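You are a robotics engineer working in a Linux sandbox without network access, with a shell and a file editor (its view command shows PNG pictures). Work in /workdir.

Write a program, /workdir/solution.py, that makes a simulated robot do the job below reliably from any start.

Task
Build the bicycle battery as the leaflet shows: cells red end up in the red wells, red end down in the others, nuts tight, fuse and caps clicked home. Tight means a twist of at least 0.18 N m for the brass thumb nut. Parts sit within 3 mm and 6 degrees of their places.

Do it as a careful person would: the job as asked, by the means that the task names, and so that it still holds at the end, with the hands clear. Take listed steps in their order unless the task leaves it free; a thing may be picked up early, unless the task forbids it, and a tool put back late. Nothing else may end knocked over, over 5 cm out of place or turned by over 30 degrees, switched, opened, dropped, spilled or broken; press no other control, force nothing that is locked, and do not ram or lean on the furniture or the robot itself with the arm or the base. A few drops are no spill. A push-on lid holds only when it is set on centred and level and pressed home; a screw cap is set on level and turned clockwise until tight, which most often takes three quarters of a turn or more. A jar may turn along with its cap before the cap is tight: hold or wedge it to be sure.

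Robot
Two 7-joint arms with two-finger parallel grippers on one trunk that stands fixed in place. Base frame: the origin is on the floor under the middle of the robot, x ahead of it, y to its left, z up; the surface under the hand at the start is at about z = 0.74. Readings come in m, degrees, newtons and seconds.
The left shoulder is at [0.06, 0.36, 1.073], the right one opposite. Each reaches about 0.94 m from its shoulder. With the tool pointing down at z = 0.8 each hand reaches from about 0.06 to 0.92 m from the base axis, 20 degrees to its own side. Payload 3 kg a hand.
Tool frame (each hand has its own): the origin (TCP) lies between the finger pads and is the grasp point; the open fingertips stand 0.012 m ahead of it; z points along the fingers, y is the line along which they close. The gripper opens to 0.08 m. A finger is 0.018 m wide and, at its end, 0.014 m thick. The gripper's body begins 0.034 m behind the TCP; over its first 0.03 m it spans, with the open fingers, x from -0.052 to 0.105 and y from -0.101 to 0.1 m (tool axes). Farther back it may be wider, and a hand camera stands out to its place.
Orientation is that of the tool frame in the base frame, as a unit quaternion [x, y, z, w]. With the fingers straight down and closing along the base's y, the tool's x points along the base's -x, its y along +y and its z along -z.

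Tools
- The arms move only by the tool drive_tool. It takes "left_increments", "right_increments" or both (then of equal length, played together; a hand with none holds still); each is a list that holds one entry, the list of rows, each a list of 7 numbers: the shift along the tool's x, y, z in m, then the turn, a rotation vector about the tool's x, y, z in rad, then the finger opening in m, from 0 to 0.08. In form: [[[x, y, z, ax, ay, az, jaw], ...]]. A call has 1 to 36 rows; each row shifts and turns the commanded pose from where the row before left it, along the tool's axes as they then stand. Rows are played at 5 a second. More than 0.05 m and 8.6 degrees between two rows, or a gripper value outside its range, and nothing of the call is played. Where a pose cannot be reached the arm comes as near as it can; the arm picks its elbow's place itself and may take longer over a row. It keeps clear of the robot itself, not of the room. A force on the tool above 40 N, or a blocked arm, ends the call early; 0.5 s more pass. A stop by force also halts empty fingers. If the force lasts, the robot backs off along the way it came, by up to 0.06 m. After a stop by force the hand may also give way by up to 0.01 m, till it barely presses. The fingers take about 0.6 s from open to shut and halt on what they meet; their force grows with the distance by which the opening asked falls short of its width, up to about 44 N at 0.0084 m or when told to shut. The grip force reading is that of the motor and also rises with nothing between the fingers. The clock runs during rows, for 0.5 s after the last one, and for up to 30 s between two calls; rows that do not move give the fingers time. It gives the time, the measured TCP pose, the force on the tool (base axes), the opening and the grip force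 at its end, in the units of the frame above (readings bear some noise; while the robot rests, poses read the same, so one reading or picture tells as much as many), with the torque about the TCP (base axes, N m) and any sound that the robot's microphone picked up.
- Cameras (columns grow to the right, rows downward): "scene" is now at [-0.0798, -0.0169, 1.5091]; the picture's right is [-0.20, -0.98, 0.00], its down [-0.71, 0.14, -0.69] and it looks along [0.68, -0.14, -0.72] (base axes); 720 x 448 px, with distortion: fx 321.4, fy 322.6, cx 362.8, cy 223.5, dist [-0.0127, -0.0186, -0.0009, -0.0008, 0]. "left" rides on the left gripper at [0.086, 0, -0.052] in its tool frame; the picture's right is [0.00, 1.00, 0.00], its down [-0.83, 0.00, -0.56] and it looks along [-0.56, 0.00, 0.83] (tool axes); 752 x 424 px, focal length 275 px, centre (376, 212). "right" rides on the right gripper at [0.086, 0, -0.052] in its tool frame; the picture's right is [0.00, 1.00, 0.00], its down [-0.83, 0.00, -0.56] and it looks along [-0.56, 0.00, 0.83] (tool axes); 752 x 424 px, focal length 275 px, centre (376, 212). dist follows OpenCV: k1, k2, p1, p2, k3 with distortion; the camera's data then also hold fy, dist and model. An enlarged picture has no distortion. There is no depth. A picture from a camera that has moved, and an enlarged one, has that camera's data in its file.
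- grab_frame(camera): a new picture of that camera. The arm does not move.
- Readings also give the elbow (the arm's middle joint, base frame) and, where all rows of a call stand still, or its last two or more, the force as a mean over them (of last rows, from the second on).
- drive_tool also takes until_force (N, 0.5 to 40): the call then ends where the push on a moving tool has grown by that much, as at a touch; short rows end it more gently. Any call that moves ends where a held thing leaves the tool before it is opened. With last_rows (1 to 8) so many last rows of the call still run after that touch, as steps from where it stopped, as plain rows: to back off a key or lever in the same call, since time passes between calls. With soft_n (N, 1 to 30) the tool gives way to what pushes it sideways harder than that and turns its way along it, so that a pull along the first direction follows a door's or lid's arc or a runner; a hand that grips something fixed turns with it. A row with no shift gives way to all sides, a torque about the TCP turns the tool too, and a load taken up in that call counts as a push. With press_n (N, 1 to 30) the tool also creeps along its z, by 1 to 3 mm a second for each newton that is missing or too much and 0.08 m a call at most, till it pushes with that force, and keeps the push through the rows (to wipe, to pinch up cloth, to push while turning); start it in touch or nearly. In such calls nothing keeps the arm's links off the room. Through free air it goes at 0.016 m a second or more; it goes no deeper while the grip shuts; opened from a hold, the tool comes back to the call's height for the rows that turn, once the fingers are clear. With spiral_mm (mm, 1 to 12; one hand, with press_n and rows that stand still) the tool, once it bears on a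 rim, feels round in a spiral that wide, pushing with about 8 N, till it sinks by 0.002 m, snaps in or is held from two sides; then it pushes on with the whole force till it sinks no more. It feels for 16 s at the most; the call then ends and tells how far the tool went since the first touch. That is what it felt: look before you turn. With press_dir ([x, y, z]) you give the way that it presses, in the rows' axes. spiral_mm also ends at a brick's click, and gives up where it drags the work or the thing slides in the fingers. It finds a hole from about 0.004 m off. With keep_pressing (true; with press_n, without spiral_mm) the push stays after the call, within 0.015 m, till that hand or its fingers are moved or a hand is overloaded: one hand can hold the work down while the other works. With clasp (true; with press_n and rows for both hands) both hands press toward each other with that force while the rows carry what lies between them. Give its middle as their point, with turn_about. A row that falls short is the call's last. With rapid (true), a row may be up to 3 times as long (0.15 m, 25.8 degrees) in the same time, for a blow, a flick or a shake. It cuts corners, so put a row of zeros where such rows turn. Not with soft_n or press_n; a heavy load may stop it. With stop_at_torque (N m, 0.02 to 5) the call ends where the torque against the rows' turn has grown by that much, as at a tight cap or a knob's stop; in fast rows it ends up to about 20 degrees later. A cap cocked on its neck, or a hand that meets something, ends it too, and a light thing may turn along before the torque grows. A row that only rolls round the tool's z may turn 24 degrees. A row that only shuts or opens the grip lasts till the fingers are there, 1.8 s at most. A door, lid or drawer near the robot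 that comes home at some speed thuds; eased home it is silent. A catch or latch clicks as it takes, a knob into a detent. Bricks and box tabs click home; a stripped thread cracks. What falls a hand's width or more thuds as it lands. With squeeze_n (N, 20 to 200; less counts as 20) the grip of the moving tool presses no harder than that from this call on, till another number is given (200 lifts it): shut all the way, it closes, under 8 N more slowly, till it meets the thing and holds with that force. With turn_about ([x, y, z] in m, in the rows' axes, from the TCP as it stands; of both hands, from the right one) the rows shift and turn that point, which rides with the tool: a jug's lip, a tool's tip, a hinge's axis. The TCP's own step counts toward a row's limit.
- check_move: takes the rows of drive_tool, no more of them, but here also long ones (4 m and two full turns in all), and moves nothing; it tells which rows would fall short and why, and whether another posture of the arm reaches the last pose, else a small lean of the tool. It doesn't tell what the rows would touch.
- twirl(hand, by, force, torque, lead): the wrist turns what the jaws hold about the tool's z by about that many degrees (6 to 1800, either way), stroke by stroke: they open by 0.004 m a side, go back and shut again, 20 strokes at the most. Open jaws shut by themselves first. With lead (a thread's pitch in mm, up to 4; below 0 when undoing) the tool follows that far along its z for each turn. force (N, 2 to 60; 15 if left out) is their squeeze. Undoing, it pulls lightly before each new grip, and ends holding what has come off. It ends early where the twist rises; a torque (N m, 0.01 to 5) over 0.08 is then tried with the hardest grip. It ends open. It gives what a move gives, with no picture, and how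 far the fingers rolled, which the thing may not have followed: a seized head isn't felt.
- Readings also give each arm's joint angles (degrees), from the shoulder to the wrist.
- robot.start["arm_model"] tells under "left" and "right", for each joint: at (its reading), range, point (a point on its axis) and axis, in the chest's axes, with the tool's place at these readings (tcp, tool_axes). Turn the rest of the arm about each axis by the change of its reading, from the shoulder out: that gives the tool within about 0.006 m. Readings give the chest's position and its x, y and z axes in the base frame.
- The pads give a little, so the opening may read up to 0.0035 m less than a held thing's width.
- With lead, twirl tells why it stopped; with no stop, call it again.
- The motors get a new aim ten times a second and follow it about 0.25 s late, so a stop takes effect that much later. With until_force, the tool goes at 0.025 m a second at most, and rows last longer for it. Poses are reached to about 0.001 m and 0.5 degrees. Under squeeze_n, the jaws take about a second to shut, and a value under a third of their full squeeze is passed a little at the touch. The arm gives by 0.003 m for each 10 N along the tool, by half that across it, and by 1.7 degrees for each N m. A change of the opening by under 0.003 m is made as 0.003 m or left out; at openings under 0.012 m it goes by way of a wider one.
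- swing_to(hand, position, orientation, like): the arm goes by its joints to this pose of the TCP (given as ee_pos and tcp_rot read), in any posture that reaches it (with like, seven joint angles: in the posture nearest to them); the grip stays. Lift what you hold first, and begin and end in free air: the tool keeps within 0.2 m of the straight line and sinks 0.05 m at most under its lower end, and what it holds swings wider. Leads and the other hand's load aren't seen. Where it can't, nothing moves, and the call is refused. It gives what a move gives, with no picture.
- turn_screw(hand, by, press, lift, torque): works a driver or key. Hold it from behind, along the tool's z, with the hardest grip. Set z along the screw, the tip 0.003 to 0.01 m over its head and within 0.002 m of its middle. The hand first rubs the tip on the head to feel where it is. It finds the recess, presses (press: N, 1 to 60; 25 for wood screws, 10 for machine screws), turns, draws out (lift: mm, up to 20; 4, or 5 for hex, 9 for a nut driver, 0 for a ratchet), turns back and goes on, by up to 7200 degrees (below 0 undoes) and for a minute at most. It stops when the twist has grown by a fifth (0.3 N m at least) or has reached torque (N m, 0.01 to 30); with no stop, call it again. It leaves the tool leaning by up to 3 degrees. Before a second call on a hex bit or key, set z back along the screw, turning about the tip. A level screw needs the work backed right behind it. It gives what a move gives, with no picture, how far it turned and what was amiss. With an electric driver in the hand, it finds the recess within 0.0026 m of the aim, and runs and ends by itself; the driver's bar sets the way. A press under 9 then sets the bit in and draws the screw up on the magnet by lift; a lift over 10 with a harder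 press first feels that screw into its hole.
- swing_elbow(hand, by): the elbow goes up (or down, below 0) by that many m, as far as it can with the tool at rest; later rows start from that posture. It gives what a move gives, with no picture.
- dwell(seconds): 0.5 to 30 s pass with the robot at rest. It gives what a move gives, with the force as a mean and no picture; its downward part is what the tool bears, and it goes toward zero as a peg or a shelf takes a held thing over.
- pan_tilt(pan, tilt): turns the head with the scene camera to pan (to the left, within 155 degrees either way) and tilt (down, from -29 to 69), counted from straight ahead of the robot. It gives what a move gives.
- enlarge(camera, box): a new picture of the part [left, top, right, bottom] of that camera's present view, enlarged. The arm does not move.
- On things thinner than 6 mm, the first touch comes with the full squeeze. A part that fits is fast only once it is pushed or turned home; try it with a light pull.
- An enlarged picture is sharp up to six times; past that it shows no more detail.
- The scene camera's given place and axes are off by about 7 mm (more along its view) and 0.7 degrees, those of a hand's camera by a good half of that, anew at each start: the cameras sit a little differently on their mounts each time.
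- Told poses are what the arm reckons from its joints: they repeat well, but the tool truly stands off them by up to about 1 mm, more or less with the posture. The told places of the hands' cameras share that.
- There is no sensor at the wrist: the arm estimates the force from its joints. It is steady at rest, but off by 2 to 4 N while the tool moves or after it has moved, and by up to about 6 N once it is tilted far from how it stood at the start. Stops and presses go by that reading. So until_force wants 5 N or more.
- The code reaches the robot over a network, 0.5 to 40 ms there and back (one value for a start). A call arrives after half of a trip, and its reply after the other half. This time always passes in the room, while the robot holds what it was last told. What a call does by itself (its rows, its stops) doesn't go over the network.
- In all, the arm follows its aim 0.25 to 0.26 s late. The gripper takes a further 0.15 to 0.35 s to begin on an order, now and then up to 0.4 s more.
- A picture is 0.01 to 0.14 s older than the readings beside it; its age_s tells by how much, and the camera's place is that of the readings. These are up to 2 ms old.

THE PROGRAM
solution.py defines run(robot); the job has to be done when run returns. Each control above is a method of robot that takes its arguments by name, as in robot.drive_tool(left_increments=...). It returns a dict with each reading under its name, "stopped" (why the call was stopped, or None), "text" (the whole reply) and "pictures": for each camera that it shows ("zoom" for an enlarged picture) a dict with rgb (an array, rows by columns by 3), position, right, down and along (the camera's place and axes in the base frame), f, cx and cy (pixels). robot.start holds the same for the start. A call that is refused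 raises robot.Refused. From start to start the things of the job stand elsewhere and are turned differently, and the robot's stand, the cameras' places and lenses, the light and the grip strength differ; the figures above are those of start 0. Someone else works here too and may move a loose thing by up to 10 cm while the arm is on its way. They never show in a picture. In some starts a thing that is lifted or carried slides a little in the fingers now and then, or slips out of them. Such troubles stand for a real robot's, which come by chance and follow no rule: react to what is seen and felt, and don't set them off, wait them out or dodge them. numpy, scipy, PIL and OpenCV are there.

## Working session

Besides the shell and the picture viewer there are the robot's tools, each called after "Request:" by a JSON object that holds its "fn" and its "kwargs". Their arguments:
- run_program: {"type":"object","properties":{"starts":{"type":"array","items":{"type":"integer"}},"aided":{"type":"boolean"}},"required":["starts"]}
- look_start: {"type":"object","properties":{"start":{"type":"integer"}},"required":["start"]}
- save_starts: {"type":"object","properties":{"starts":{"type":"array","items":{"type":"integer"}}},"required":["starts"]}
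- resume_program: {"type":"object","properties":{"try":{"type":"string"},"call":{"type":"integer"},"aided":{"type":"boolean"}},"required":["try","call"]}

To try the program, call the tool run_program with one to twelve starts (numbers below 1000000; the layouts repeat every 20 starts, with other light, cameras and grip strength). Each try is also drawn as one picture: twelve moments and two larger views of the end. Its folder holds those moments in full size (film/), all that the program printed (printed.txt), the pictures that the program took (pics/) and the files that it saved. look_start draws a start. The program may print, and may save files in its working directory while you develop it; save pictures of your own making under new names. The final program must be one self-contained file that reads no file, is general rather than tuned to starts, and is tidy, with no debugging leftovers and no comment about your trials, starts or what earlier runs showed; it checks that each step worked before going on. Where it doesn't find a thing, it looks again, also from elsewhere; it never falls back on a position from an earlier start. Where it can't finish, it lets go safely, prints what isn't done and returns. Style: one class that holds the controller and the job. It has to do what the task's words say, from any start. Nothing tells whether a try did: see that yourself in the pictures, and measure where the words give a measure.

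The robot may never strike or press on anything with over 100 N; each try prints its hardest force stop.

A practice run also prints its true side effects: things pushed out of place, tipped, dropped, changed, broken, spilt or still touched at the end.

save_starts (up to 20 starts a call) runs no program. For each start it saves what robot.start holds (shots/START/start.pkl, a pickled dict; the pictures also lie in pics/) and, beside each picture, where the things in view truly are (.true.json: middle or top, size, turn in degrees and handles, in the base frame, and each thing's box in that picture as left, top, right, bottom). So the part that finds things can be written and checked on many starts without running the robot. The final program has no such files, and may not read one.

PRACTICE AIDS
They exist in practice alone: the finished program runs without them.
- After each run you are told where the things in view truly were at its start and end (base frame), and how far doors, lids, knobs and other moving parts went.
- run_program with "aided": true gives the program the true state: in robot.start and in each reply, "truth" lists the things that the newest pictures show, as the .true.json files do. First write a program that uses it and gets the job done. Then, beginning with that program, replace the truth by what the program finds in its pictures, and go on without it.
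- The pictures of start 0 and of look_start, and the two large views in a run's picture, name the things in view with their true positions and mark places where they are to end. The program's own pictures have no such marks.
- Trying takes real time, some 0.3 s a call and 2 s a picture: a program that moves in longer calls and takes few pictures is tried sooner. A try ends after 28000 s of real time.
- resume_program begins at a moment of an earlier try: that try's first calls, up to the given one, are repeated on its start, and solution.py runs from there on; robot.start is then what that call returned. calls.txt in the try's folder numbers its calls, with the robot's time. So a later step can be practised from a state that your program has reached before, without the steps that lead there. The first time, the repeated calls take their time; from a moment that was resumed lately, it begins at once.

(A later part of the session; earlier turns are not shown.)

```bash
cd /workdir && ls && wc -l src/* && cat mk && cat src/e_job.py
```

```text
__pycache__
dev
mk
pics
runs
shots
solution.py
src
start0
v
  168 src/a_geometry.py
  129 src/b_view.py
  248 src/c_parts.py
  244 src/c_survey.py
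   84 src/d_arm.py
  800 src/e_job.py
 1673 total
#!/bin/bash
cd /workdir; cat src/*.py "$@" > solution.py; python3 -m py_compile solution.py
# --------------------------------------------------------------------------------------- the job

CLEAR = 885.0  # over this height there is nothing on the table but the leaflet
LOOKOUTS = [[("left", at(570, 180, 1254) @ downward(0, 28)), ("right", at(570, -240, 1254) @ downward(0, 28))],
            [("right", at(630, -170, 1120) @ downward(15, 20)), ("left", at(630, 150, 1120) @ downward(-15, 20))],
            [("left", at(400, 100, 1150) @ downward(-20, 34)), ("right", at(400, -100, 1150) @ downward(20, 34))],
            [("right", at(500, -480, 1200) @ downward(-20, 28)), ("left", at(500, 440, 1200) @ downward(20, 28))]]
TILES = [None] + [(left, top, left + 282, top + 159) for left in (106, 364) for top in (20, 142, 265)]
TIGHT = 0.21  # N m, with a margin
TRIES = 20  # for one step
FEW = 40  # a fit to fewer edge points than this says little
MARGINS = {20: 0, 10: 1, 5: 3, 2: 8}  # room around the hand, and the cost of having no more

Load = namedtuple("Load", "hand kind pose width")
Way = namedtuple("Way", "cost frame tool lift")


class Trouble(Exception):
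    """A step went wrong; the table is looked over before it is tried again."""


class Job:
    """Controls the robot and builds the battery."""

    def __init__(self, robot):
        self.robot, self.reading, self.heard = robot, dict(robot.start), ""
        chest = pose(1000 * np.array(self.reading["chest position"]))
        self.arm = {hand: Arm(self.reading["arm_model"][hand], chest) for hand in HANDS}
        self.jaw = {hand: self.opening(hand) for hand in HANDS}
        self.lens = {hand: robot.grab_frame(camera=hand)["pictures"][hand] for hand in HANDS}
        self.mount = {hand: inv(self.tcp(hand)) @ camera_pose(self.lens[hand]) for hand in HANDS}
        self.calibrated, self.mapped, self.astray, self.out = False, False, False, set(HANDS)
        self.todo, self.built, self.things = list(STEPS), [], []
        self.base = self.load = None
        self.wood = self.free = np.zeros(MAP_SIZE, bool)
        self.doubts, self.balked, self.sweeps = [], [], []

    def run(self):
        tries, sure = 0, False
        while self.todo and tries < TRIES:
            left, tries = len(self.todo), tries + 1
            try:
                if not sure or not (self.load or self.mapped and self.loose()):
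                    self.survey()
                sure = True
                self.advance()
            except (Trouble, self.robot.Refused) as trouble:
                print(f"{self.todo[0][0]}: {trouble}")
                sure = False
            if len(self.todo) < left:
                tries, self.balked = 0, []
        self.finish()

    def advance(self):
        """Brings the next part to its seat, or to a place from which that can be done."""
        if not self.calibrated:
            self.calibrate()
        elif self.load:
            self.put()
        elif self.astray or not self.loose():
            self.search()
        else:
            self.take()

    def finish(self):
        """Puts down what is still held, takes the hands away and tells how far the job got."""
        with suppress(Trouble, self.robot.Refused):
            if self.load:
                self.set_down(self.rests())
        with suppress(Trouble, self.robot.Refused):
            if self.load:
                tool = self.tcp(self.load.hand)
                self.move(self.load.hand, raised(tool, TABLE - tool[2, 3]), step=5, until_force=6)
                self.let_go()
        for hand in list(self.out):
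            with suppress(Trouble, self.robot.Refused):
                self.park(hand)
        missing = [f"{count} x {kind}" for kind, count in Counter(kind for kind, _ in self.todo).items()]
        print("Not done: " + ", ".join(missing) if missing else "The battery is built.")

    # ------------------------------------------------------------------------------- readings

    def note(self, reply):
        self.reading.update(reply)
        self.heard += "".join(line for line in reply["text"].splitlines() if line.startswith("heard"))

    def tcp(self, hand):
        frame = pose(1000 * np.array(self.reading[hand + "_ee_pos"], float))
        frame[:3, :3] = Rotation.from_quat(self.reading[hand + "_tcp_rot"]).as_matrix()
        return frame

    def opening(self, hand):
        return float(np.clip(1000 * self.reading[hand + "_gripper_width"], 0, 80))

    def clicked(self):
        return "snap" in self.heard or "click" in self.heard

    def picture(self, hand, window=None):
        if window is None:
            picture = self.robot.grab_frame(camera=hand)["pictures"][hand]
        else:
            picture = self.robot.enlarge(camera=hand, box=[int(v) for v in window])["pictures"]["zoom"]
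        return View(picture, hand, self.tcp(hand), self.opening(hand), self.mount[hand])

    def close_up(self, hand, *bodies, rim=8.0):
        """An enlarged picture that shows the bodies and a rim around them."""
        lens = self.lens[hand]
        full, centre = np.array(lens["rgb"].shape[1::-1]), (lens["cx"], lens["cy"])
        local = carry(inv(self.tcp(hand) @ self.mount[hand]), np.vstack([corners(*body) for body in bodies]))
        scale = lens["f"] / np.maximum(local[:, 2:], 20)
        low = np.clip((scale * (local[:, :2] - rim)).min(0) + centre, 0, full)
        high = np.clip((scale * (local[:, :2] + rim)).max(0) + centre, 0, full)
        zoom = np.clip(((high - low) / full).max(), 0.22, 1)
        size = np.round(full * zoom)
        corner = np.round(np.clip((low + high - size) / 2, 0, full - size))
        return self.picture(hand, None if zoom > 0.93 else [*corner, *(corner + size)])

    # --------------------------------------------------------------------------------- moving

    def play(self, hand, poses, **options):
        """Drives the tool through poses a row apart. Tells whether it got to the last."""
        moves = [twist(inv(a) @ b) for a, b in zip([self.tcp(hand), *poses], poses)]
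        rows = [[*map(float, move[:3] / 1000), *map(math.radians, move[3:]), self.jaw[hand] / 1000] for move in moves]
        for first in range(0, len(rows), 36):
            self.note(self.robot.drive_tool(**{hand + "_increments": [rows[first:first + 36]]}, **options))
            error = twist(inv(poses[first:first + 36][-1]) @ self.tcp(hand))
            if self.reading["stopped"] or norm(error[:3]) > 10 or norm(error[3:]) > 4:
                return False
        return True

    def move(self, hand, *goals, step=45.0, **options):
        poses = [self.tcp(hand)]
        for goal in goals:
            poses += self.arm[hand].path(poses[-1], goal, step)
        return self.play(hand, poses[1:] + poses[-1:], **options)

    def set_jaw(self, hand, opening, **options):
        self.jaw[hand] = float(min(opening, 80))
        self.play(hand, [self.tcp(hand)] * 2, **options)

    def lower(self, hand, goal, force=10):
        """Goes over a pose and feels its way down to it."""
        over = raised(goal, max(self.tcp(hand)[2, 3] - goal[2, 3], 0))
        if np.abs(twist(inv(over) @ self.tcp(hand))).max() > 3:
            self.move(hand, over, step=15)
        self.move(hand, over, goal, step=5, until_force=force)
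        if self.tcp(hand)[2, 3] > goal[2, 3] + 2.5:
            self.balked.append((hand, goal))
            raise Trouble("something is in the way")

    def settle(self, hand, goal):
        """Brings the tool to a pose close by as exactly as the arm can."""
        for _ in range(4):
            error = twist(inv(goal) @ self.tcp(hand))
            if norm((self.tcp(hand) - goal)[:2, 3]) < 0.3 and norm(error[:3]) < 1 and norm(error[3:]) < 0.35:
                break
            self.move(hand, raised(goal, 1.5), goal)

    def unwind(self, hand):
        """Swings an arm that has wound itself up into an easy posture, if there is a way to."""
        arm, tool = self.arm[hand], self.tcp(hand)
        if np.abs(arm.solve([tool])[0][0] - self.reading[hand + "_joint angles"]).max() > 35:
            tool = raised(self.aloft(hand, raised(tool, -50)), 50)
            self.move(hand, tool)
            with suppress(self.robot.Refused):
                self.note(self.robot.swing_to(
                    hand=hand, position=(tool[:3, 3] / 1000).tolist(), like=arm.solve([tool])[0][0].tolist(),
                    orientation=Rotation.from_matrix(tool[:3, :3]).as_quat().tolist()))

    def bulk(self, hand):
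        """Points on a hand and its load, in the tool frame."""
        if not self.holds(hand):
            return hand_points(self.jaw[hand])
        return np.r_[hand_points(self.load.width), Thing(self.load.kind, self.load.pose).shell]

    def aloft(self, hand, frame):
        """A tool's pose, raised till the hand and its load are over the things on the table."""
        return raised(frame, max(0, CLEAR - carry(frame, self.bulk(hand))[:, 2].min()))

    def rise(self, hand):
        start, goal = self.tcp(hand), self.aloft(hand, self.tcp(hand))
        if goal[2, 3] > start[2, 3] + 8:
            self.move(hand, raised(start, 3), raised(start, 8), goal, step=20)
            self.check_load()
            if self.tcp(hand)[2, 3] < goal[2, 3] - 20:
                raise Trouble("the hand can't rise")

    def travel(self, hand, goal, jaw=None, parking=False):
        """Goes over everything to a pose aloft of the goal, with the other hand out of the way."""
        for other in set() if parking else self.out - {hand}:
            self.park(other)
        self.out.add(hand)
        self.rise(hand)
        self.jaw[hand] = self.jaw[hand] if jaw is None else float(min(jaw, 80))
        self.unwind(hand)
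        arm, goal = self.arm[hand], self.aloft(hand, goal)
        stops = [self.tcp(hand), goal]
        if arm.solve(arm.path(*stops, 45))[1].min() < 3:
            stops[1:1] = [arm.drawn_in(stop) for stop in stops]
        path = [frame for leg in zip(stops, stops[1:]) for frame in arm.path(*leg, 15)]
        lift = self.terrain().lift(path, self.bulk(hand), 20).max()
        stops = [raised(stop, lift + 5) for stop in stops] + [goal] if lift > 0 else stops[1:]
        arrived = self.move(hand, *stops)
        self.check_load()
        if not arrived:
            self.balked.append((hand, goal))
            raise Trouble(f"the {hand} arm didn't get there")

    def park(self, hand):
        self.travel(hand, at(330, HANDS[hand] * 560, 1150) @ downward(HANDS[hand] * 30), parking=True)
        self.out.discard(hand)

    # ------------------------------------------------------------------------ what stands where

    def holds(self, hand):
        return self.load is not None and self.load.hand == hand

    def held_body(self):
        return self.load and (self.tcp(self.load.hand) @ self.load.pose, SHAPE[self.load.kind])

    def loose(self):
        """The parts on the table that suit the next step."""
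        return [thing for thing in self.things if thing.kind == self.todo[0][0]]

    def seats(self):
        return [step for step in self.todo if step[0] == self.todo[0][0]]

    def battery(self):
        return SHAPE["base"] + [prism for kind, seat in self.built for prism in placed(SHAPE[kind], seat)]

    def bodies(self, but=None):
        bodies = [thing.body for thing in self.things if thing is not but]
        return bodies if self.base is None else bodies + [(self.base, self.battery())]

    def terrain(self, but=None):
        """The heights of all but one thing. If that lies askew, the wood is no higher than it lies."""
        askew = but is not None and but.spread is ASKEW
        lowest = np.clip(but.shell[:, 2].min(), TRAY_TOP, WOOD_TOP) if askew else WOOD_TOP
        return Terrain(self.bodies(but), self.wood, lowest)

    def survey(self):
        """Looks over the table, from more places while a big thing or the next part is missing."""
        self.sweeps, self.mapped = [], self.load is None
        for lookouts in LOOKOUTS:
            for hand, tool in lookouts:
                if not self.holds(hand):
                    with suppress(Trouble):
                        self.travel(hand, tool, jaw=80)
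                    self.sweeps.append([self.picture(hand, tile) for tile in TILES])
            missing = self.identify()
            if not any(missing[kind] for kind in ("leaflet", "base", "cover", "holder", "board", self.todo[0][0])):
                return
        if self.base is None:
            raise Trouble("the base is not found")

    def search(self):
        """Looks for a part that went astray: on the seats, then askew or on other things."""
        if self.search_seats():
            return
        self.astray = False
        if len(self.loose()) < len(self.seats()):
            self.search_strays()
        if not self.loose():
            self.doubts = []
            raise Trouble("it is not found")
        self.take()

    def search_strays(self):
        """Goes through the survey's pictures again, less the known small things. All views must agree on a find."""
        tops, terrain = [TopView(views) for views in self.sweeps], self.terrain()
        known = self.things + [Thing(kind, self.base @ seat, shape=[rod(10.5, 64, 70)] if "cell" in kind else None)
                               for kind, seat in self.built]
        for top in tops:
            top.remove([thing.body for thing in known if thing.kind not in ("holder", "board", "cover")])
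        strays = find_strays(tops, self.todo[0][0], np.maximum(terrain.height, self.wood * (TABLE + 11)))
        strays = sorted(filter(terrain.bears, strays), key=lambda thing: -thing.quality * self.trust(thing))[:24]
        for thing in strays:
            found = thing.locate([view for views in self.sweeps for view in views[1:]], self.bodies())
            thing.pose, thing.quality = found.pose, found.support
        self.things += choose(filter(terrain.bears, strays), {self.todo[0][0]: 1}, self.trust)

    def identify(self):
        """Finds the things in the survey's pictures. Tells how many of each kind are missing.

        A thing that doesn't show this time is taken to be where it was, unless there is doubt about it.
        """
        tops, known = [TopView(views) for views in self.sweeps], self.things
        wanted = Counter(["leaflet", "base"] + [kind for kind, _ in self.todo[self.load is not None:]])
        self.things = find_things(tops, [LEAFLET], wanted, self.trust)
        for base in find_things(tops, [battery_look(self.built, self.base)], wanted, self.trust, self.battery()):
            self.base = base.pose
        for looks in LOOKS:
            self.things += find_things(tops, looks, wanted, self.trust)
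        self.things += choose([thing for thing in known if self.trust(thing) == 1], wanted, self.trust, self.things)
< truncated lines 315-541 >
... """Shuts the jaws on a part and measures how it sits in them, while it still stands."""
        self.set_jaw(hand, 0, squeeze_n=HANDLING[thing.kind].squeeze)
        if not 0.4 * grip.width < self.opening(hand) < grip.width + 3:
            self.balked.append((hand, self.tcp(hand)))
            self.doubts.append(thing)
            self.set_jaw(hand, grip.width + HANDLING[thing.kind].play)
            raise Trouble("the jaws didn't take it")
        view, tilt = self.close_up(hand, thing.body), 3 if thing.spread is ASKEW else 0.3
        aside = (inv(view.tcp) @ thing.pose @ grip.tool)[1, 3]
        best = centred = Fit(at(*-aside * view.tcp[:3, 1]) @ thing.pose, 0.3, 0)
        for turn in (0, 22, -22) if self.opening(hand) < grip.width - 3.5 else [0]:
            if best.support < 0.6:
                guess = at(*thing.middle, turn) @ at(*-thing.middle) @ centred.pose
                found = fit([view], thing.shape, guess, (2, 2, tilt, tilt, tilt, 4), 3, self.bodies(thing))
                best = found if found.support > best.support + 0.1 and found.count > FEW else best
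        self.things.remove(thing)
        self.astray = True
        self.load = Load(hand, thing.kind, inv(view.tcp) @ best.pose, self.opening(hand))
        self.rise(hand)

    def check_load(self):
        if self.load and self.opening(self.load.hand) < self.load.width - 4:
            self.load = None
            raise Trouble("it slipped out of the fingers")

    def measure_load(self):
        """Follows the load if it has slid in the fingers. Tells whether it is found there, or hidden by them."""
        guess, shape = self.held_body()
        view, others = self.close_up(self.load.hand, (guess, shape), rim=10), self.bodies()
        best = steady = fit([view], shape, guess, (0.15, 0.3, 0.15, 0.4, 0.15, 0.3), 1, others, view.tcp)
        if steady.count < FEW:
            best = steady = Fit(guess, 0.5 + steady.support / 2, 0)
        for slide, turn in product((0, 5), (0, 6, -6, 15, -15)):
            if best.support < 0.8:
                slid = view.tcp @ pose((0, 0, slide), (0, turn, 0)) @ self.load.pose
                found = fit([view], shape, slid, (3, 0.3, 2, 0.5, 3, 0.5), 3, others, view.tcp)
                if found.support > max(best.support, steady.support + 0.1) and found.count > FEW:
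                    best = found
        if best.support > 0.4:
            self.load = self.load._replace(pose=inv(view.tcp) @ best.pose)
        return best.support > 0.4

    # -------------------------------------------------------------------------- putting it down

    def put(self):
        kind = self.load.kind
        ways = [(self.load_way([self.base @ step[1] @ turn for turn in symmetries(kind)], "seat"), step)
                for step in self.seats()]
        ways = [(way, step) for way, step in ways if way]
        if ways:
            self.insert(*min(ways, key=lambda pair: pair[0].cost))
        else:
            self.set_down(*self.relays(self.seat_costs()))

    def set_down(self, frames, onward=None):
        """Leaves the load on the table in the handiest of these poses, or else as it hangs from the upright hand."""
        hand, kind, held, _ = self.load
        ways = [self.load_way([frame @ turn for turn in symmetries(kind)], "leave") for frame in frames]
        totals = [way.cost + cost if way else np.inf for way, cost in zip(ways, onward or [0] * len(ways))]
        if min(totals, default=np.inf) < np.inf:
            way = ways[np.argmin(totals)]
        else:
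            lie = raised(downward() @ held, -Thing(kind, downward() @ held).shell[:, 2].min())
            frames = [place @ at(yaw=yaw) @ lie for place in self.free_places(kind) for yaw in FULL_TURN]
            way = self.load_way(frames, "leave")
        if way is None:
            raise Trouble("there is no place for it")
        self.travel(hand, way.tool)
        self.lower(hand, raised(way.tool, way.lift + 12))
        self.move(hand, raised(way.tool, way.lift + 4), raised(way.tool, way.lift - 1), step=3, until_force=6)
        self.check_load()
        self.things.append(Thing(kind, way.frame))
        self.astray = False
        self.let_go()
        self.rise(hand)

    def let_go(self):
        load, self.load = self.load, None
        if load:
            self.set_jaw(load.hand, load.width + HANDLING[load.kind].play)

    def peek(self, hand, tool, aside):
        """Goes to where the camera sees the battery past the load."""
        tools = [self.aloft(hand, self.base @ at(y=e * aside) @ inv(self.base) @ tool) for e in ENDS]
        lifts = self.terrain().lift(tools, self.bulk(hand), 10)
        tools = [raised(tool, lift) for tool, lift in zip(tools, lifts)]
        self.travel(hand, tools[np.argmax(np.minimum(self.arm[hand].solve(tools)[1], 40) - lifts / 4)])

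    def insert(self, way, step):
        """Brings the load over its seat, by the camera, and lowers it onto it."""
        hand, kind = self.load[:2]
        handling, target = HANDLING[kind], inv(self.base) @ way.frame
        self.peek(hand, way.tool, handling.aside)
        if not self.measure_load():
            self.set_down(self.rests())
            raise Trouble("it sits oddly in the fingers")
        for _ in range(1 if handling.aside else 2):
            way = self.load_way([self.locate_battery(hand, kind) @ target], "seat")
            if way is None:
                return
            if handling.aside:
                self.travel(hand, way.tool)
            if self.tcp(hand)[2, 3] > way.tool[2, 3] + handling.entry + 7:
                self.lower(hand, raised(way.tool, handling.entry + 4))
        self.heard = ""
        if kind == "fuse":
            self.plug_in(way)
        elif not self.push_in(way):
            raise Trouble("it didn't go in")
        if kind == "nut":
            self.screw_down(hand, step)
        self.let_go()
        self.confirm(hand, step)

    def plug_in(self, way):
        """Pushes the fuse into its narrow slot, aimed by a close-up of that; anew while it jams in the mouth."""
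        hand, handling = self.load.hand, HANDLING["fuse"]
        socket, height = placed(SHAPE["board"][1:3], at(z=-9.4)), handling.entry
        for aside in (0, 0, 0.7, -0.7, 0):
            self.move(hand, raised(way.tool, height + 3), step=5)
            view = self.close_up(hand, (way.frame, socket), rim=10)
            found = fit([view], socket, way.frame, (1, 0.5, 0.5, 0.05, 0.05, 0.1), 1.5, [self.held_body()], way.frame)
            tool = at(*(found.pose @ at(aside) - way.frame)[:2, 3]) @ way.tool
            self.settle(hand, raised(tool, height + 2.5))
            self.move(hand, raised(tool, -16), step=2, until_force=handling.push)
            self.check_load()
            height = (self.tcp(hand) - tool)[2, 3]
            if self.clicked() or height < 3.7:
                break

    def push_in(self, way):
        """Lowers the load onto its seat, centring it anew if it catches. Tells whether it may be let go."""
        hand, kind = self.load[:2]
        handling, tight = HANDLING[kind], kind in SITS_ON
        top, end = handling.entry + 3, -16 if tight else way.lift or -2.5
        for _ in range(3):
            self.settle(hand, raised(way.tool, top))
            heights = {z for z in [*np.arange(top - 2, top - 11, -2), end + 4, end + 2] if end < z < top} | {end}
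            self.move(hand, *[raised(way.tool, height) for height in sorted(heights, reverse=True)],
                      step=2 if tight else 5, until_force=handling.push)
            self.check_load()
            if tight and not self.clicked():
                self.measure_load()
            part = self.held_body()[0]
            guided = (part - way.frame)[2, 3] < (handling.entry - 1.4 if tight else handling.drop + 2.5)
            if self.clicked() or guided and tilt_of(part) < 8:
                return True
            top = self.tcp(hand)[2, 3] - way.tool[2, 3] + 1
        return tight

    def confirm(self, hand, step):
        """Presses a part home where it needs that, and ticks its step off if it then sits right."""
        kind = step[0]
        self.rise(hand)
        for force in (24, 30, 35, 38, None):
            part = self.find_on_seat(hand, step, HANDLING[kind].entry / 2)
            if part is None:
                raise Trouble("it is not on its seat")
            height = (part - self.base @ step[1])[2, 3]
            if height < 2.9 and (kind not in SITS_ON or self.clicked() or force is None and height < 1):
                break
            if force is None or kind in ("nut", "spacer"):
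                raise Trouble("it doesn't go down")
            if tilt_of(part) > 10:
                return self.take_back(hand, step)
            hand = self.press(hand, step, force)
        self.todo = [other for other in self.todo if other is not step]
        self.built.append(step)
        self.mapped &= kind != "board"
        self.astray = False

    def find_on_seat(self, hand, step, likely):
        """The pose of a part on its seat, looked for there and at a likely height over it; None if it is not seen."""
        kind, seat = step[0], self.base @ step[1]
        view = self.close_up(hand, (seat, SHAPE[kind]), rim=20)
        rest = [other for other in [("base", at()), *self.built] if other is not step]
        others = [(self.base @ place, SHAPE[name]) for name, place in rest]
        others += [thing.body for thing in self.things] + [self.held_body()] * self.holds(hand)
        best = best_of(fit([view], SHAPE[kind], raised(seat, up), (0.6, 0.6, 3, 0.5, 0.5, 0.5), 2.5, others)
                       for up in (0, likely))
        if kind == "fuse" and best.support < 0.75:
            tipped = [seat @ pose((-tip / 12, 0, 4), (0, tip, 0)) for tip in (-24, -12, 12, 24)]
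            best = best_of([best] + [fit([view], SHAPE[kind], one, (2, 2, 2, 5, 5, 5), 2.5, others) for one in tipped])
        return best.pose if best.support > 0.55 and has_its_colour(kind, best.pose, view) else None

    def hover(self, hand, step, grip):
        """Goes over a seat with this hand or, if need be, the other. Gives the hand and its pose for the grip."""
        kind, seat = step
        ways = self.ways(kind, [self.base @ seat @ turn for turn in symmetries(kind)], [grip], self.terrain(), "seat")
        if not ways:
            raise Trouble("no hand can get at it")
        hand = hand if (hand, 0) in ways else next(iter(ways))[0]
        tool = inv(self.base) @ ways[hand, 0].tool
        self.travel(hand, self.base @ tool, jaw=40)
        return hand, self.locate_battery(hand, kind) @ tool

    def press(self, hand, step, force):
        """Pushes a part down with the shut fingers. Tells which hand did it."""
        top = max(prism.high for prism in SHAPE[step[0]] if prism.x == 0)
        hand, tool = self.hover(hand, step, Grip(at(z=top + 12) @ downward(90), -HANDLING[step[0]].play, 0))
        self.jaw[hand] = 0.0
        self.move(hand, raised(tool, self.tcp(hand)[2, 3] - tool[2, 3]), raised(tool, -22), step=2, until_force=force)
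        self.jaw[hand] = 40.0
        self.rise(hand)
        return hand

    def take_back(self, hand, step):
        """Takes a fuse that stands tipped in its slot's mouth; the jaws set it upright as they shut."""
        grip = grips("fuse")[0]
        hand, tool = self.hover(hand, step, grip)
        self.lower(hand, raised(tool, 5))
        self.things.append(Thing("fuse", raised(tool @ inv(grip.tool), 5), ASKEW))
        self.grasp(hand, self.things[-1], grip)

    def search_seats(self):
        """Looks whether a part that went astray is on a seat, and goes on with it there. Tells if so."""
        kind = self.todo[0][0]
        for step in self.seats():
            self.things = [thing for thing in self.things if not thing.is_like(Thing(kind, self.base @ step[1]))]
            ways = self.ways_at(self.base @ step[1], grips(kind), self.terrain(), "seat")
            if ways:
                (hand, index), way = min(ways.items(), key=lambda item: item[1].cost)
                self.travel(hand, way.tool, jaw=grips(kind)[index].width + HANDLING[kind].play)
                self.locate_battery(hand, kind)
                if self.find_on_seat(hand, step, HANDLING[kind].entry) is not None:
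                    if kind == "nut":
                        self.screw_down(hand, step)
                    self.confirm(hand, step)
                    return True
        return False

    # ------------------------------------------------------------------------------- the nuts

    def roll(self, hand, start, axis, by, step, lead=0.0, **options):
        """Turns the tool from a pose clockwise about an upright axis, going down by the lead in each turn."""
        angles = np.linspace(0, by, math.ceil(abs(by) / step) + 1)
        poses = [at(*axis, -lead * a / 360, -a) @ at(*-axis) @ start for a in angles]
        return self.play(hand, poses + poses[-1:], **options)

    def screw_down(self, hand, step):
        """Turns a nut down its stud, stroke by stroke, till it is tight.

        The twist is the torque that goes when the jaws open. The fingers slide round a tight nut
        before the battery turns along.
        """
        for _ in range(16):
            if not self.load:
                self.regrip(hand, step)
            axis = self.held_body()[0][:2, 3]
            room = max(self.arm[hand].rolls(self.reading[hand + "_joint angles"])[1] - 25, 1)
            free = self.roll(hand, raised(self.tcp(hand), -0.7), axis, room, 12, THREAD, stop_at_torque=0.3)
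            if not free:
                self.roll(hand, self.tcp(hand), axis, 12, 3)
            torque = self.reading[hand + "_ft_torque"][2]
            self.let_go()
            if not free and torque - self.reading[hand + "_ft_torque"][2] > TIGHT:
                return
        raise Trouble("it doesn't get tight")

    def regrip(self, hand, step):
        """Winds the open hand back and takes the nut on its stud."""
        tool, handling = self.tcp(hand), HANDLING["nut"]
        back = self.arm[hand].rolls(self.reading[hand + "_joint angles"])[0] + 20
        self.roll(hand, tool, tool[:2, 3], min(back, -1), 23.9)
        seat = self.locate_battery(hand, "nut") @ step[1]
        nut = self.find_on_seat(hand, step, min((tool - seat)[2, 3] - handling.height, handling.entry))
        if nut is None:
            raise Trouble("it is not on its stud")
        nut = raised(seat, (nut - seat)[2, 3])
        goal = at(*nut[:3, 3] + (0, 0, handling.height)) @ downward(yaw_of(self.tcp(hand)))
        if self.tcp(hand)[2, 3] > goal[2, 3] + 4:
            self.lower(hand, raised(goal, 2))
        self.settle(hand, goal)
        self.set_jaw(hand, 0, squeeze_n=handling.squeeze)
        self.load = Load(hand, "nut", inv(self.tcp(hand)) @ nut, 2 * SHAPE["nut"][0].half_x)
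        self.check_load()


def run(robot):
    Job(robot).run()
```

```bash
cd /workdir && sed -n 312,545p src/e_job.py
```

```text
            for turn, height, back in ((0, 230, 150), (-85, 270, 0), (-85, 160, 0), (85, 160, 0), (85, 270, 0)):
                place = at(*arm.shoulder[:2], TABLE + height, bearing) @ at(min(away - 20, 720) - back)
                tool = place @ downward(turn)
                self.travel(hand, raised(tool, self.terrain().lift([tool], self.bulk(hand), 20)[0]), jaw=80)
                views.append(self.close_up(hand, (self.base, self.battery()), rim=15))
            found = fit_mount(views, Thing("base", self.base, (6, 6, 5, 0.3, 0.3, 3), self.battery()))
            if found.support < 0.5:
                raise Trouble("the base is not where it was seen")
            self.base, self.mount[hand] = found.pose, views[0].mount
        for view in sum(self.sweeps, []):
            view.mount = self.mount[view.hand]
        self.identify()
        self.calibrated = True

    def locate_battery(self, hand, kind):
        """Looks at the battery. Gives its pose by the part on which a part of this kind sits."""
        view = self.close_up(hand, (self.base, self.battery()))
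        others = [thing.body for thing in self.things] + [self.held_body()] * self.holds(hand)
        whole = fit([view], self.battery(), self.base, (3, 3, 0.3, 0.05, 0.05, 2), 4, others)
        if whole.support < 0.35:
            raise Trouble("the battery is not where it was seen")
        parts = [(name, placed(SHAPE[name], seat)) for name, seat in [("base", at())] + self.built]
        host = SITS_ON.get(kind, "base")
        others += [(whole.pose, shape) for name, shape in parts if name != host]
        found = fit([view], dict(parts)[host], whole.pose, (0.6, 0.6, 0.2, 0.05, 0.05, 0.4), 1.2, others)
        self.base = at(*whole.pose[:2, 3], TABLE, yaw_of(whole.pose))
        return at(*found.pose[:2, 3], TABLE, yaw_of(found.pose))

    # ------------------------------------------------------------------------------- planning

    def ways(self, kind, frames, holds, terrain, aim):
        """For each hand and grip, the best way to "take", "leave" or "seat" a part in one of these poses."""
        handling, options, best = HANDLING[kind], [], {}
        easy_lift, most_slant = (handling.drop, handling.lean) if aim == "seat" else (handling.slack, 50)
        most_lift = (10 if aim == "leave" else easy_lift) + (self.load is not None)
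        wound = 170 if (aim, kind) == ("seat", "nut") else 0
        for index, grip in enumerate(holds):
            tools = [(frame, frame @ grip.tool) for frame in frames if slant_of(frame @ grip.tool) <= most_slant
                     and in_bounds(carry(frame @ grip.tool, (0, 0, -200)))]
            if not tools:
                continue
            slants = np.radians([slant_of(tool) for _, tool in tools])
            floor = np.maximum(TABLE + 13 * np.cos(slants) + 8 * np.sin(slants) - [t[2, 3] for _, t in tools], 0)
            points = hand_points(min(grip.width + handling.play, 80))
            lifts = np.array([terrain.lift([tool for _, tool in tools], points, margin) for margin in MARGINS])
            costs = np.array(list(MARGINS.values()))[:, None] + 2 * (lifts - floor) / (easy_lift + 2) + 5 * slants
            costs[lifts > floor + most_lift] = np.inf
            options += [(index, Way(cost.min() + grip.cost, frame, tool, lift[cost.argmin()]))
                        for (frame, tool), cost, lift in zip(tools, costs.T, lifts.T) if cost.min() < np.inf]
        for hand, arm in self.arm.items() if options else []:
            tools = [raised(way.tool, lift) for _, way in options for lift in (way.lift, 965 - way.tool[2, 3])]
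            rooms = arm.solve(tools)[1].reshape(-1, 2).min(1)
            for (index, way), room in zip(options, rooms):
                wrist = abs(arm.heading(way.tool) - arm.bearing(way.tool) - wound)
                cost = way.cost + max(0, 25 - room) / 4 + wrist / 60 + self.setbacks(hand, way.tool)
                if room > 6 and ((hand, index) not in best or cost < best[hand, index].cost):
                    best[hand, index] = way._replace(cost=cost)
        return best

    def setbacks(self, hand, tool):
        """The cost of a hand's failures at this place, the more so in much the same attitude."""
        return sum(4 + 10 * (norm(twist(inv(other) @ tool)[3:]) < 20)
                   for one, other in self.balked if one == hand and norm((other - tool)[:2, 3]) < 25)

    def ways_at(self, frame, holds, terrain, aim):
        kind = self.todo[0][0]
        return self.ways(kind, [frame @ turn for turn in symmetries(kind)], holds, terrain, aim)

    def seat_costs(self):
        """For each hand and grip, what it costs to put the next part on a seat."""
        terrain, costs = self.terrain(), {}
        for kind, seat in self.seats():
            for key, way in self.ways_at(self.base @ seat, grips(kind), terrain, "seat").items():
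                costs[key] = min(costs.get(key, np.inf), way.cost)
        return costs

    def free_places(self, kind):
        """A few places on the table, apart from each other, with room for a part."""
        room = CELL * cv2.distanceTransform(np.uint8(self.free & (self.terrain().height <= TABLE)), cv2.DIST_L2, 5)
        size = max(math.hypot(SHAPE[kind][0].half_x, SHAPE[kind][0].half_y), 25)
        merit = np.where(room > size + 12, np.minimum(room - size, 60), -np.inf)
        merit -= np.linalg.norm(PLACES - (480, 0), axis=2) / 6
        places = []
        while merit.max() > -np.inf and len(places) < 4:
            place = PLACES[np.unravel_index(merit.argmax(), MAP_SIZE)]
            places.append(at(*place, TABLE))
            merit[np.linalg.norm(PLACES - place, axis=2) < 110] = -np.inf
        return places

    def rests(self):
        """Poses in which the next part can be left on the table."""
        kind = self.todo[0][0]
        lies = [] if kind == "fuse" else [at(yaw=yaw) for yaw in range(0, 180, 180 if SHAPE[kind][0].round else 45)]
        lies += [at(yaw=yaw) @ tipped(kind, by) for by in TIPPED.get(kind, ()) for yaw in range(0, 360, 45)]
        return [place @ lie for place in self.free_places(kind) for lie in lies]

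    def relays(self, costs):
        """Each rest with the cost of going on from it. Lowers the grips' costs by going over rests."""
        terrain, frames, holds = self.terrain(), self.rests(), grips(self.todo[0][0])
        takes, leaves = ([self.ways_at(frame, holds, terrain, aim) for frame in frames] for aim in ("take", "leave"))
        for _ in range(3):
            onward = [min((way.cost + costs.get(key, np.inf) + 15 for key, way in ways.items()), default=np.inf)
                      for ways in takes]
            for ways, cost in zip(leaves, onward):
                for key, way in ways.items():
                    costs[key] = min(costs.get(key, np.inf), way.cost + cost)
        return frames, onward

    def load_way(self, frames, aim):
        """The best way to bring the load into one of these poses, or None."""
        hand, kind, held, width = self.load
        return self.ways(kind, frames, [Grip(inv(held), width, 0)], self.terrain(), aim).get((hand, 0))

    # --------------------------------------------------------------------------- taking a part

    def best_pick(self):
        """The part, hand, grip and way that do the next step most easily, or None. Strays come first."""
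        holds, onward = grips(self.todo[0][0]), self.seat_costs()
        picks = [(thing, key, way) for thing in self.loose()
                 for key, way in self.ways_at(thing.pose, holds, self.terrain(thing), "take").items()]
        if picks and not any(key in onward for _, key, _ in picks):
            self.relays(onward)
        totals = [way.cost + onward.get(key, np.inf) + 3 * (key[0] not in self.out) - 100 * (thing.spread is ASKEW)
                  for thing, key, way in picks]
        if min(totals, default=np.inf) == np.inf:
            return None
        thing, (hand, index), way = picks[np.argmin(totals)]
        return thing, hand, holds[index], way

    def look_closely(self, hand, thing, views):
        """Takes one more picture of a part and corrects its pose by all of them."""
        views.append(self.close_up(hand, thing.body, rim=6 if views else 18))
        found = thing.inspect(views, self.bodies(thing), *(2, 0) if views[1:] else (5, 12))
        newest = fit(views[-1:], thing.shape, found.pose, [0.5] * 6, 0.6, self.bodies(thing))
        if (found.support < 0.45 or newest.support < 0.35 or not has_its_colour(thing.kind, found.pose, views[-1])
                or self.trust(Thing(thing.kind, found.pose)) == 0):
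            self.doubts.append(thing)
            raise Trouble("it is not where it was seen")
        thing.pose = found.pose

    def visit(self, thing):
        """Looks at a part from right over it."""
        above = Grip(at(z=CLEAR + 20) @ downward(), 70, 0)
        frames = [at(*thing.middle[:2], 0, yaw) for yaw in FULL_TURN]
        ways = self.ways(thing.kind, frames, [above], self.terrain(), "take")
        if ways:
            (hand, _), way = min(ways.items(), key=lambda item: item[1].cost)
            self.travel(hand, way.tool, jaw=80)
            self.look_closely(hand, thing, [])

    def take(self):
        pick = self.best_pick()
        if pick is None:
            for thing in self.loose():
                self.visit(thing)
            pick = self.best_pick()
        if pick is None:
            if any(self.nudge(thing) for thing in self.loose()):
                raise Trouble("it had to be pushed into the open")
            self.doubts += self.loose()
            raise Trouble("no hand can take it")
        thing, hand, grip, way = pick
        thing.pose, views = way.frame, []
        self.travel(hand, way.tool, jaw=grip.width + HANDLING[thing.kind].play)
        for height in (25, 0):
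            self.look_closely(hand, thing, views)
            way = self.ways(thing.kind, [thing.pose], [grip], self.terrain(thing), "take").get((hand, 0))
            if way is None:
                return
            self.lower(hand, raised(way.tool, way.lift + height), force=10 if height else 7)
        self.grasp(hand, thing, grip)
        self.put()

    def nudges(self, thing):
        """Ways to push a part to where it can be taken: the cost, the hand, and the tool's first and last pose."""
        kind, shell, terrain = thing.kind, thing.shell, self.terrain(thing)
        low, core = shell[:, 2].min(), shell + (thing.middle - shell) * (0.4, 0.4, 0)
        tips = [Grip(downward(yaw, lean) @ at(z=-12), -HANDLING[kind].play, 0)
                for yaw in range(0, 360, 30) for lean in (0, 25, -25, 45, -45)]
        for yaw in FULL_TURN:
            ahead = at(*thing.middle[:2], low + min(np.ptp(shell[:, 2]) / 3, 7), yaw)
            shifts = [at(*ahead[:2, 0] * far) for far in range(10, 141, 10)]
            open_way = np.cumprod(terrain.lift(shifts, core, 0) < 4).sum()
            if open_way < 4:
                continue
            behind = ahead @ at(carry(inv(ahead), shell)[:, 0].min() - 18)
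            pushes = self.ways(kind, [behind], tips, terrain, "take")
            for count in range(4, open_way + 1, 5) if pushes else []:
                end = shifts[count - 1]
                takes = self.ways_at(end @ thing.pose, grips(kind), terrain, "take").values()
                if not takes or not self.free[map_index(carry(end, thing.middle))]:
                    continue
                for (hand, _), way in pushes.items():
                    tools = [shift @ raised(way.tool, way.lift) for shift in [at(), *shifts[:count + 1]]]
                    if terrain.lift(tools, hand_points(0), 2).max() < 1:
                        yield way.cost + min(take.cost for take in takes) + count / 2, hand, tools[0], tools[-1]

    def nudge(self, thing):
        """Pushes a part into the open with the shut fingers. Tells whether there was a way to."""
        for _, hand, first, last in sorted(self.nudges(thing), key=lambda push: push[0]):
            if self.arm[hand].solve([last])[1][0] > 3:
                self.travel(hand, first, jaw=0)
                self.lower(hand, first, force=7)
                self.things.remove(thing)
                self.move(hand, last, step=5, until_force=8)
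                return True
        return False

    def grasp(self, hand, thing, grip):
        """Shuts the jaws on a part and measures how it sits in them, while it still stands."""
        self.set_jaw(hand, 0, squeeze_n=HANDLING[thing.kind].squeeze)
        if not 0.4 * grip.width < self.opening(hand) < grip.width + 3:
            self.balked.append((hand, self.tcp(hand)))
            self.doubts.append(thing)
            self.set_jaw(hand, grip.width + HANDLING[thing.kind].play)
            raise Trouble("the jaws didn't take it")
        view, tilt = self.close_up(hand, thing.body), 3 if thing.spread is ASKEW else 0.3
        aside = (inv(view.tcp) @ thing.pose @ grip.tool)[1, 3]
        best = centred = Fit(at(*-aside * view.tcp[:3, 1]) @ thing.pose, 0.3, 0)
        for turn in (0, 22, -22) if self.opening(hand) < grip.width - 3.5 else [0]:
            if best.support < 0.6:
                guess = at(*thing.middle, turn) @ at(*-thing.middle) @ centred.pose
                found = fit([view], thing.shape, guess, (2, 2, tilt, tilt, tilt, 4), 3, self.bodies(thing))
                best = found if found.support > best.support + 0.1 and found.count > FEW else best
        self.things.remove(thing)
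        self.astray = True
        self.load = Load(hand, thing.kind, inv(view.tcp) @ best.pose, self.opening(hand))
        self.rise(hand)

    def check_load(self):
        if self.load and self.opening(self.load.hand) < self.load.width - 4:
            self.load = None
            raise Trouble("it slipped out of the fingers")
```

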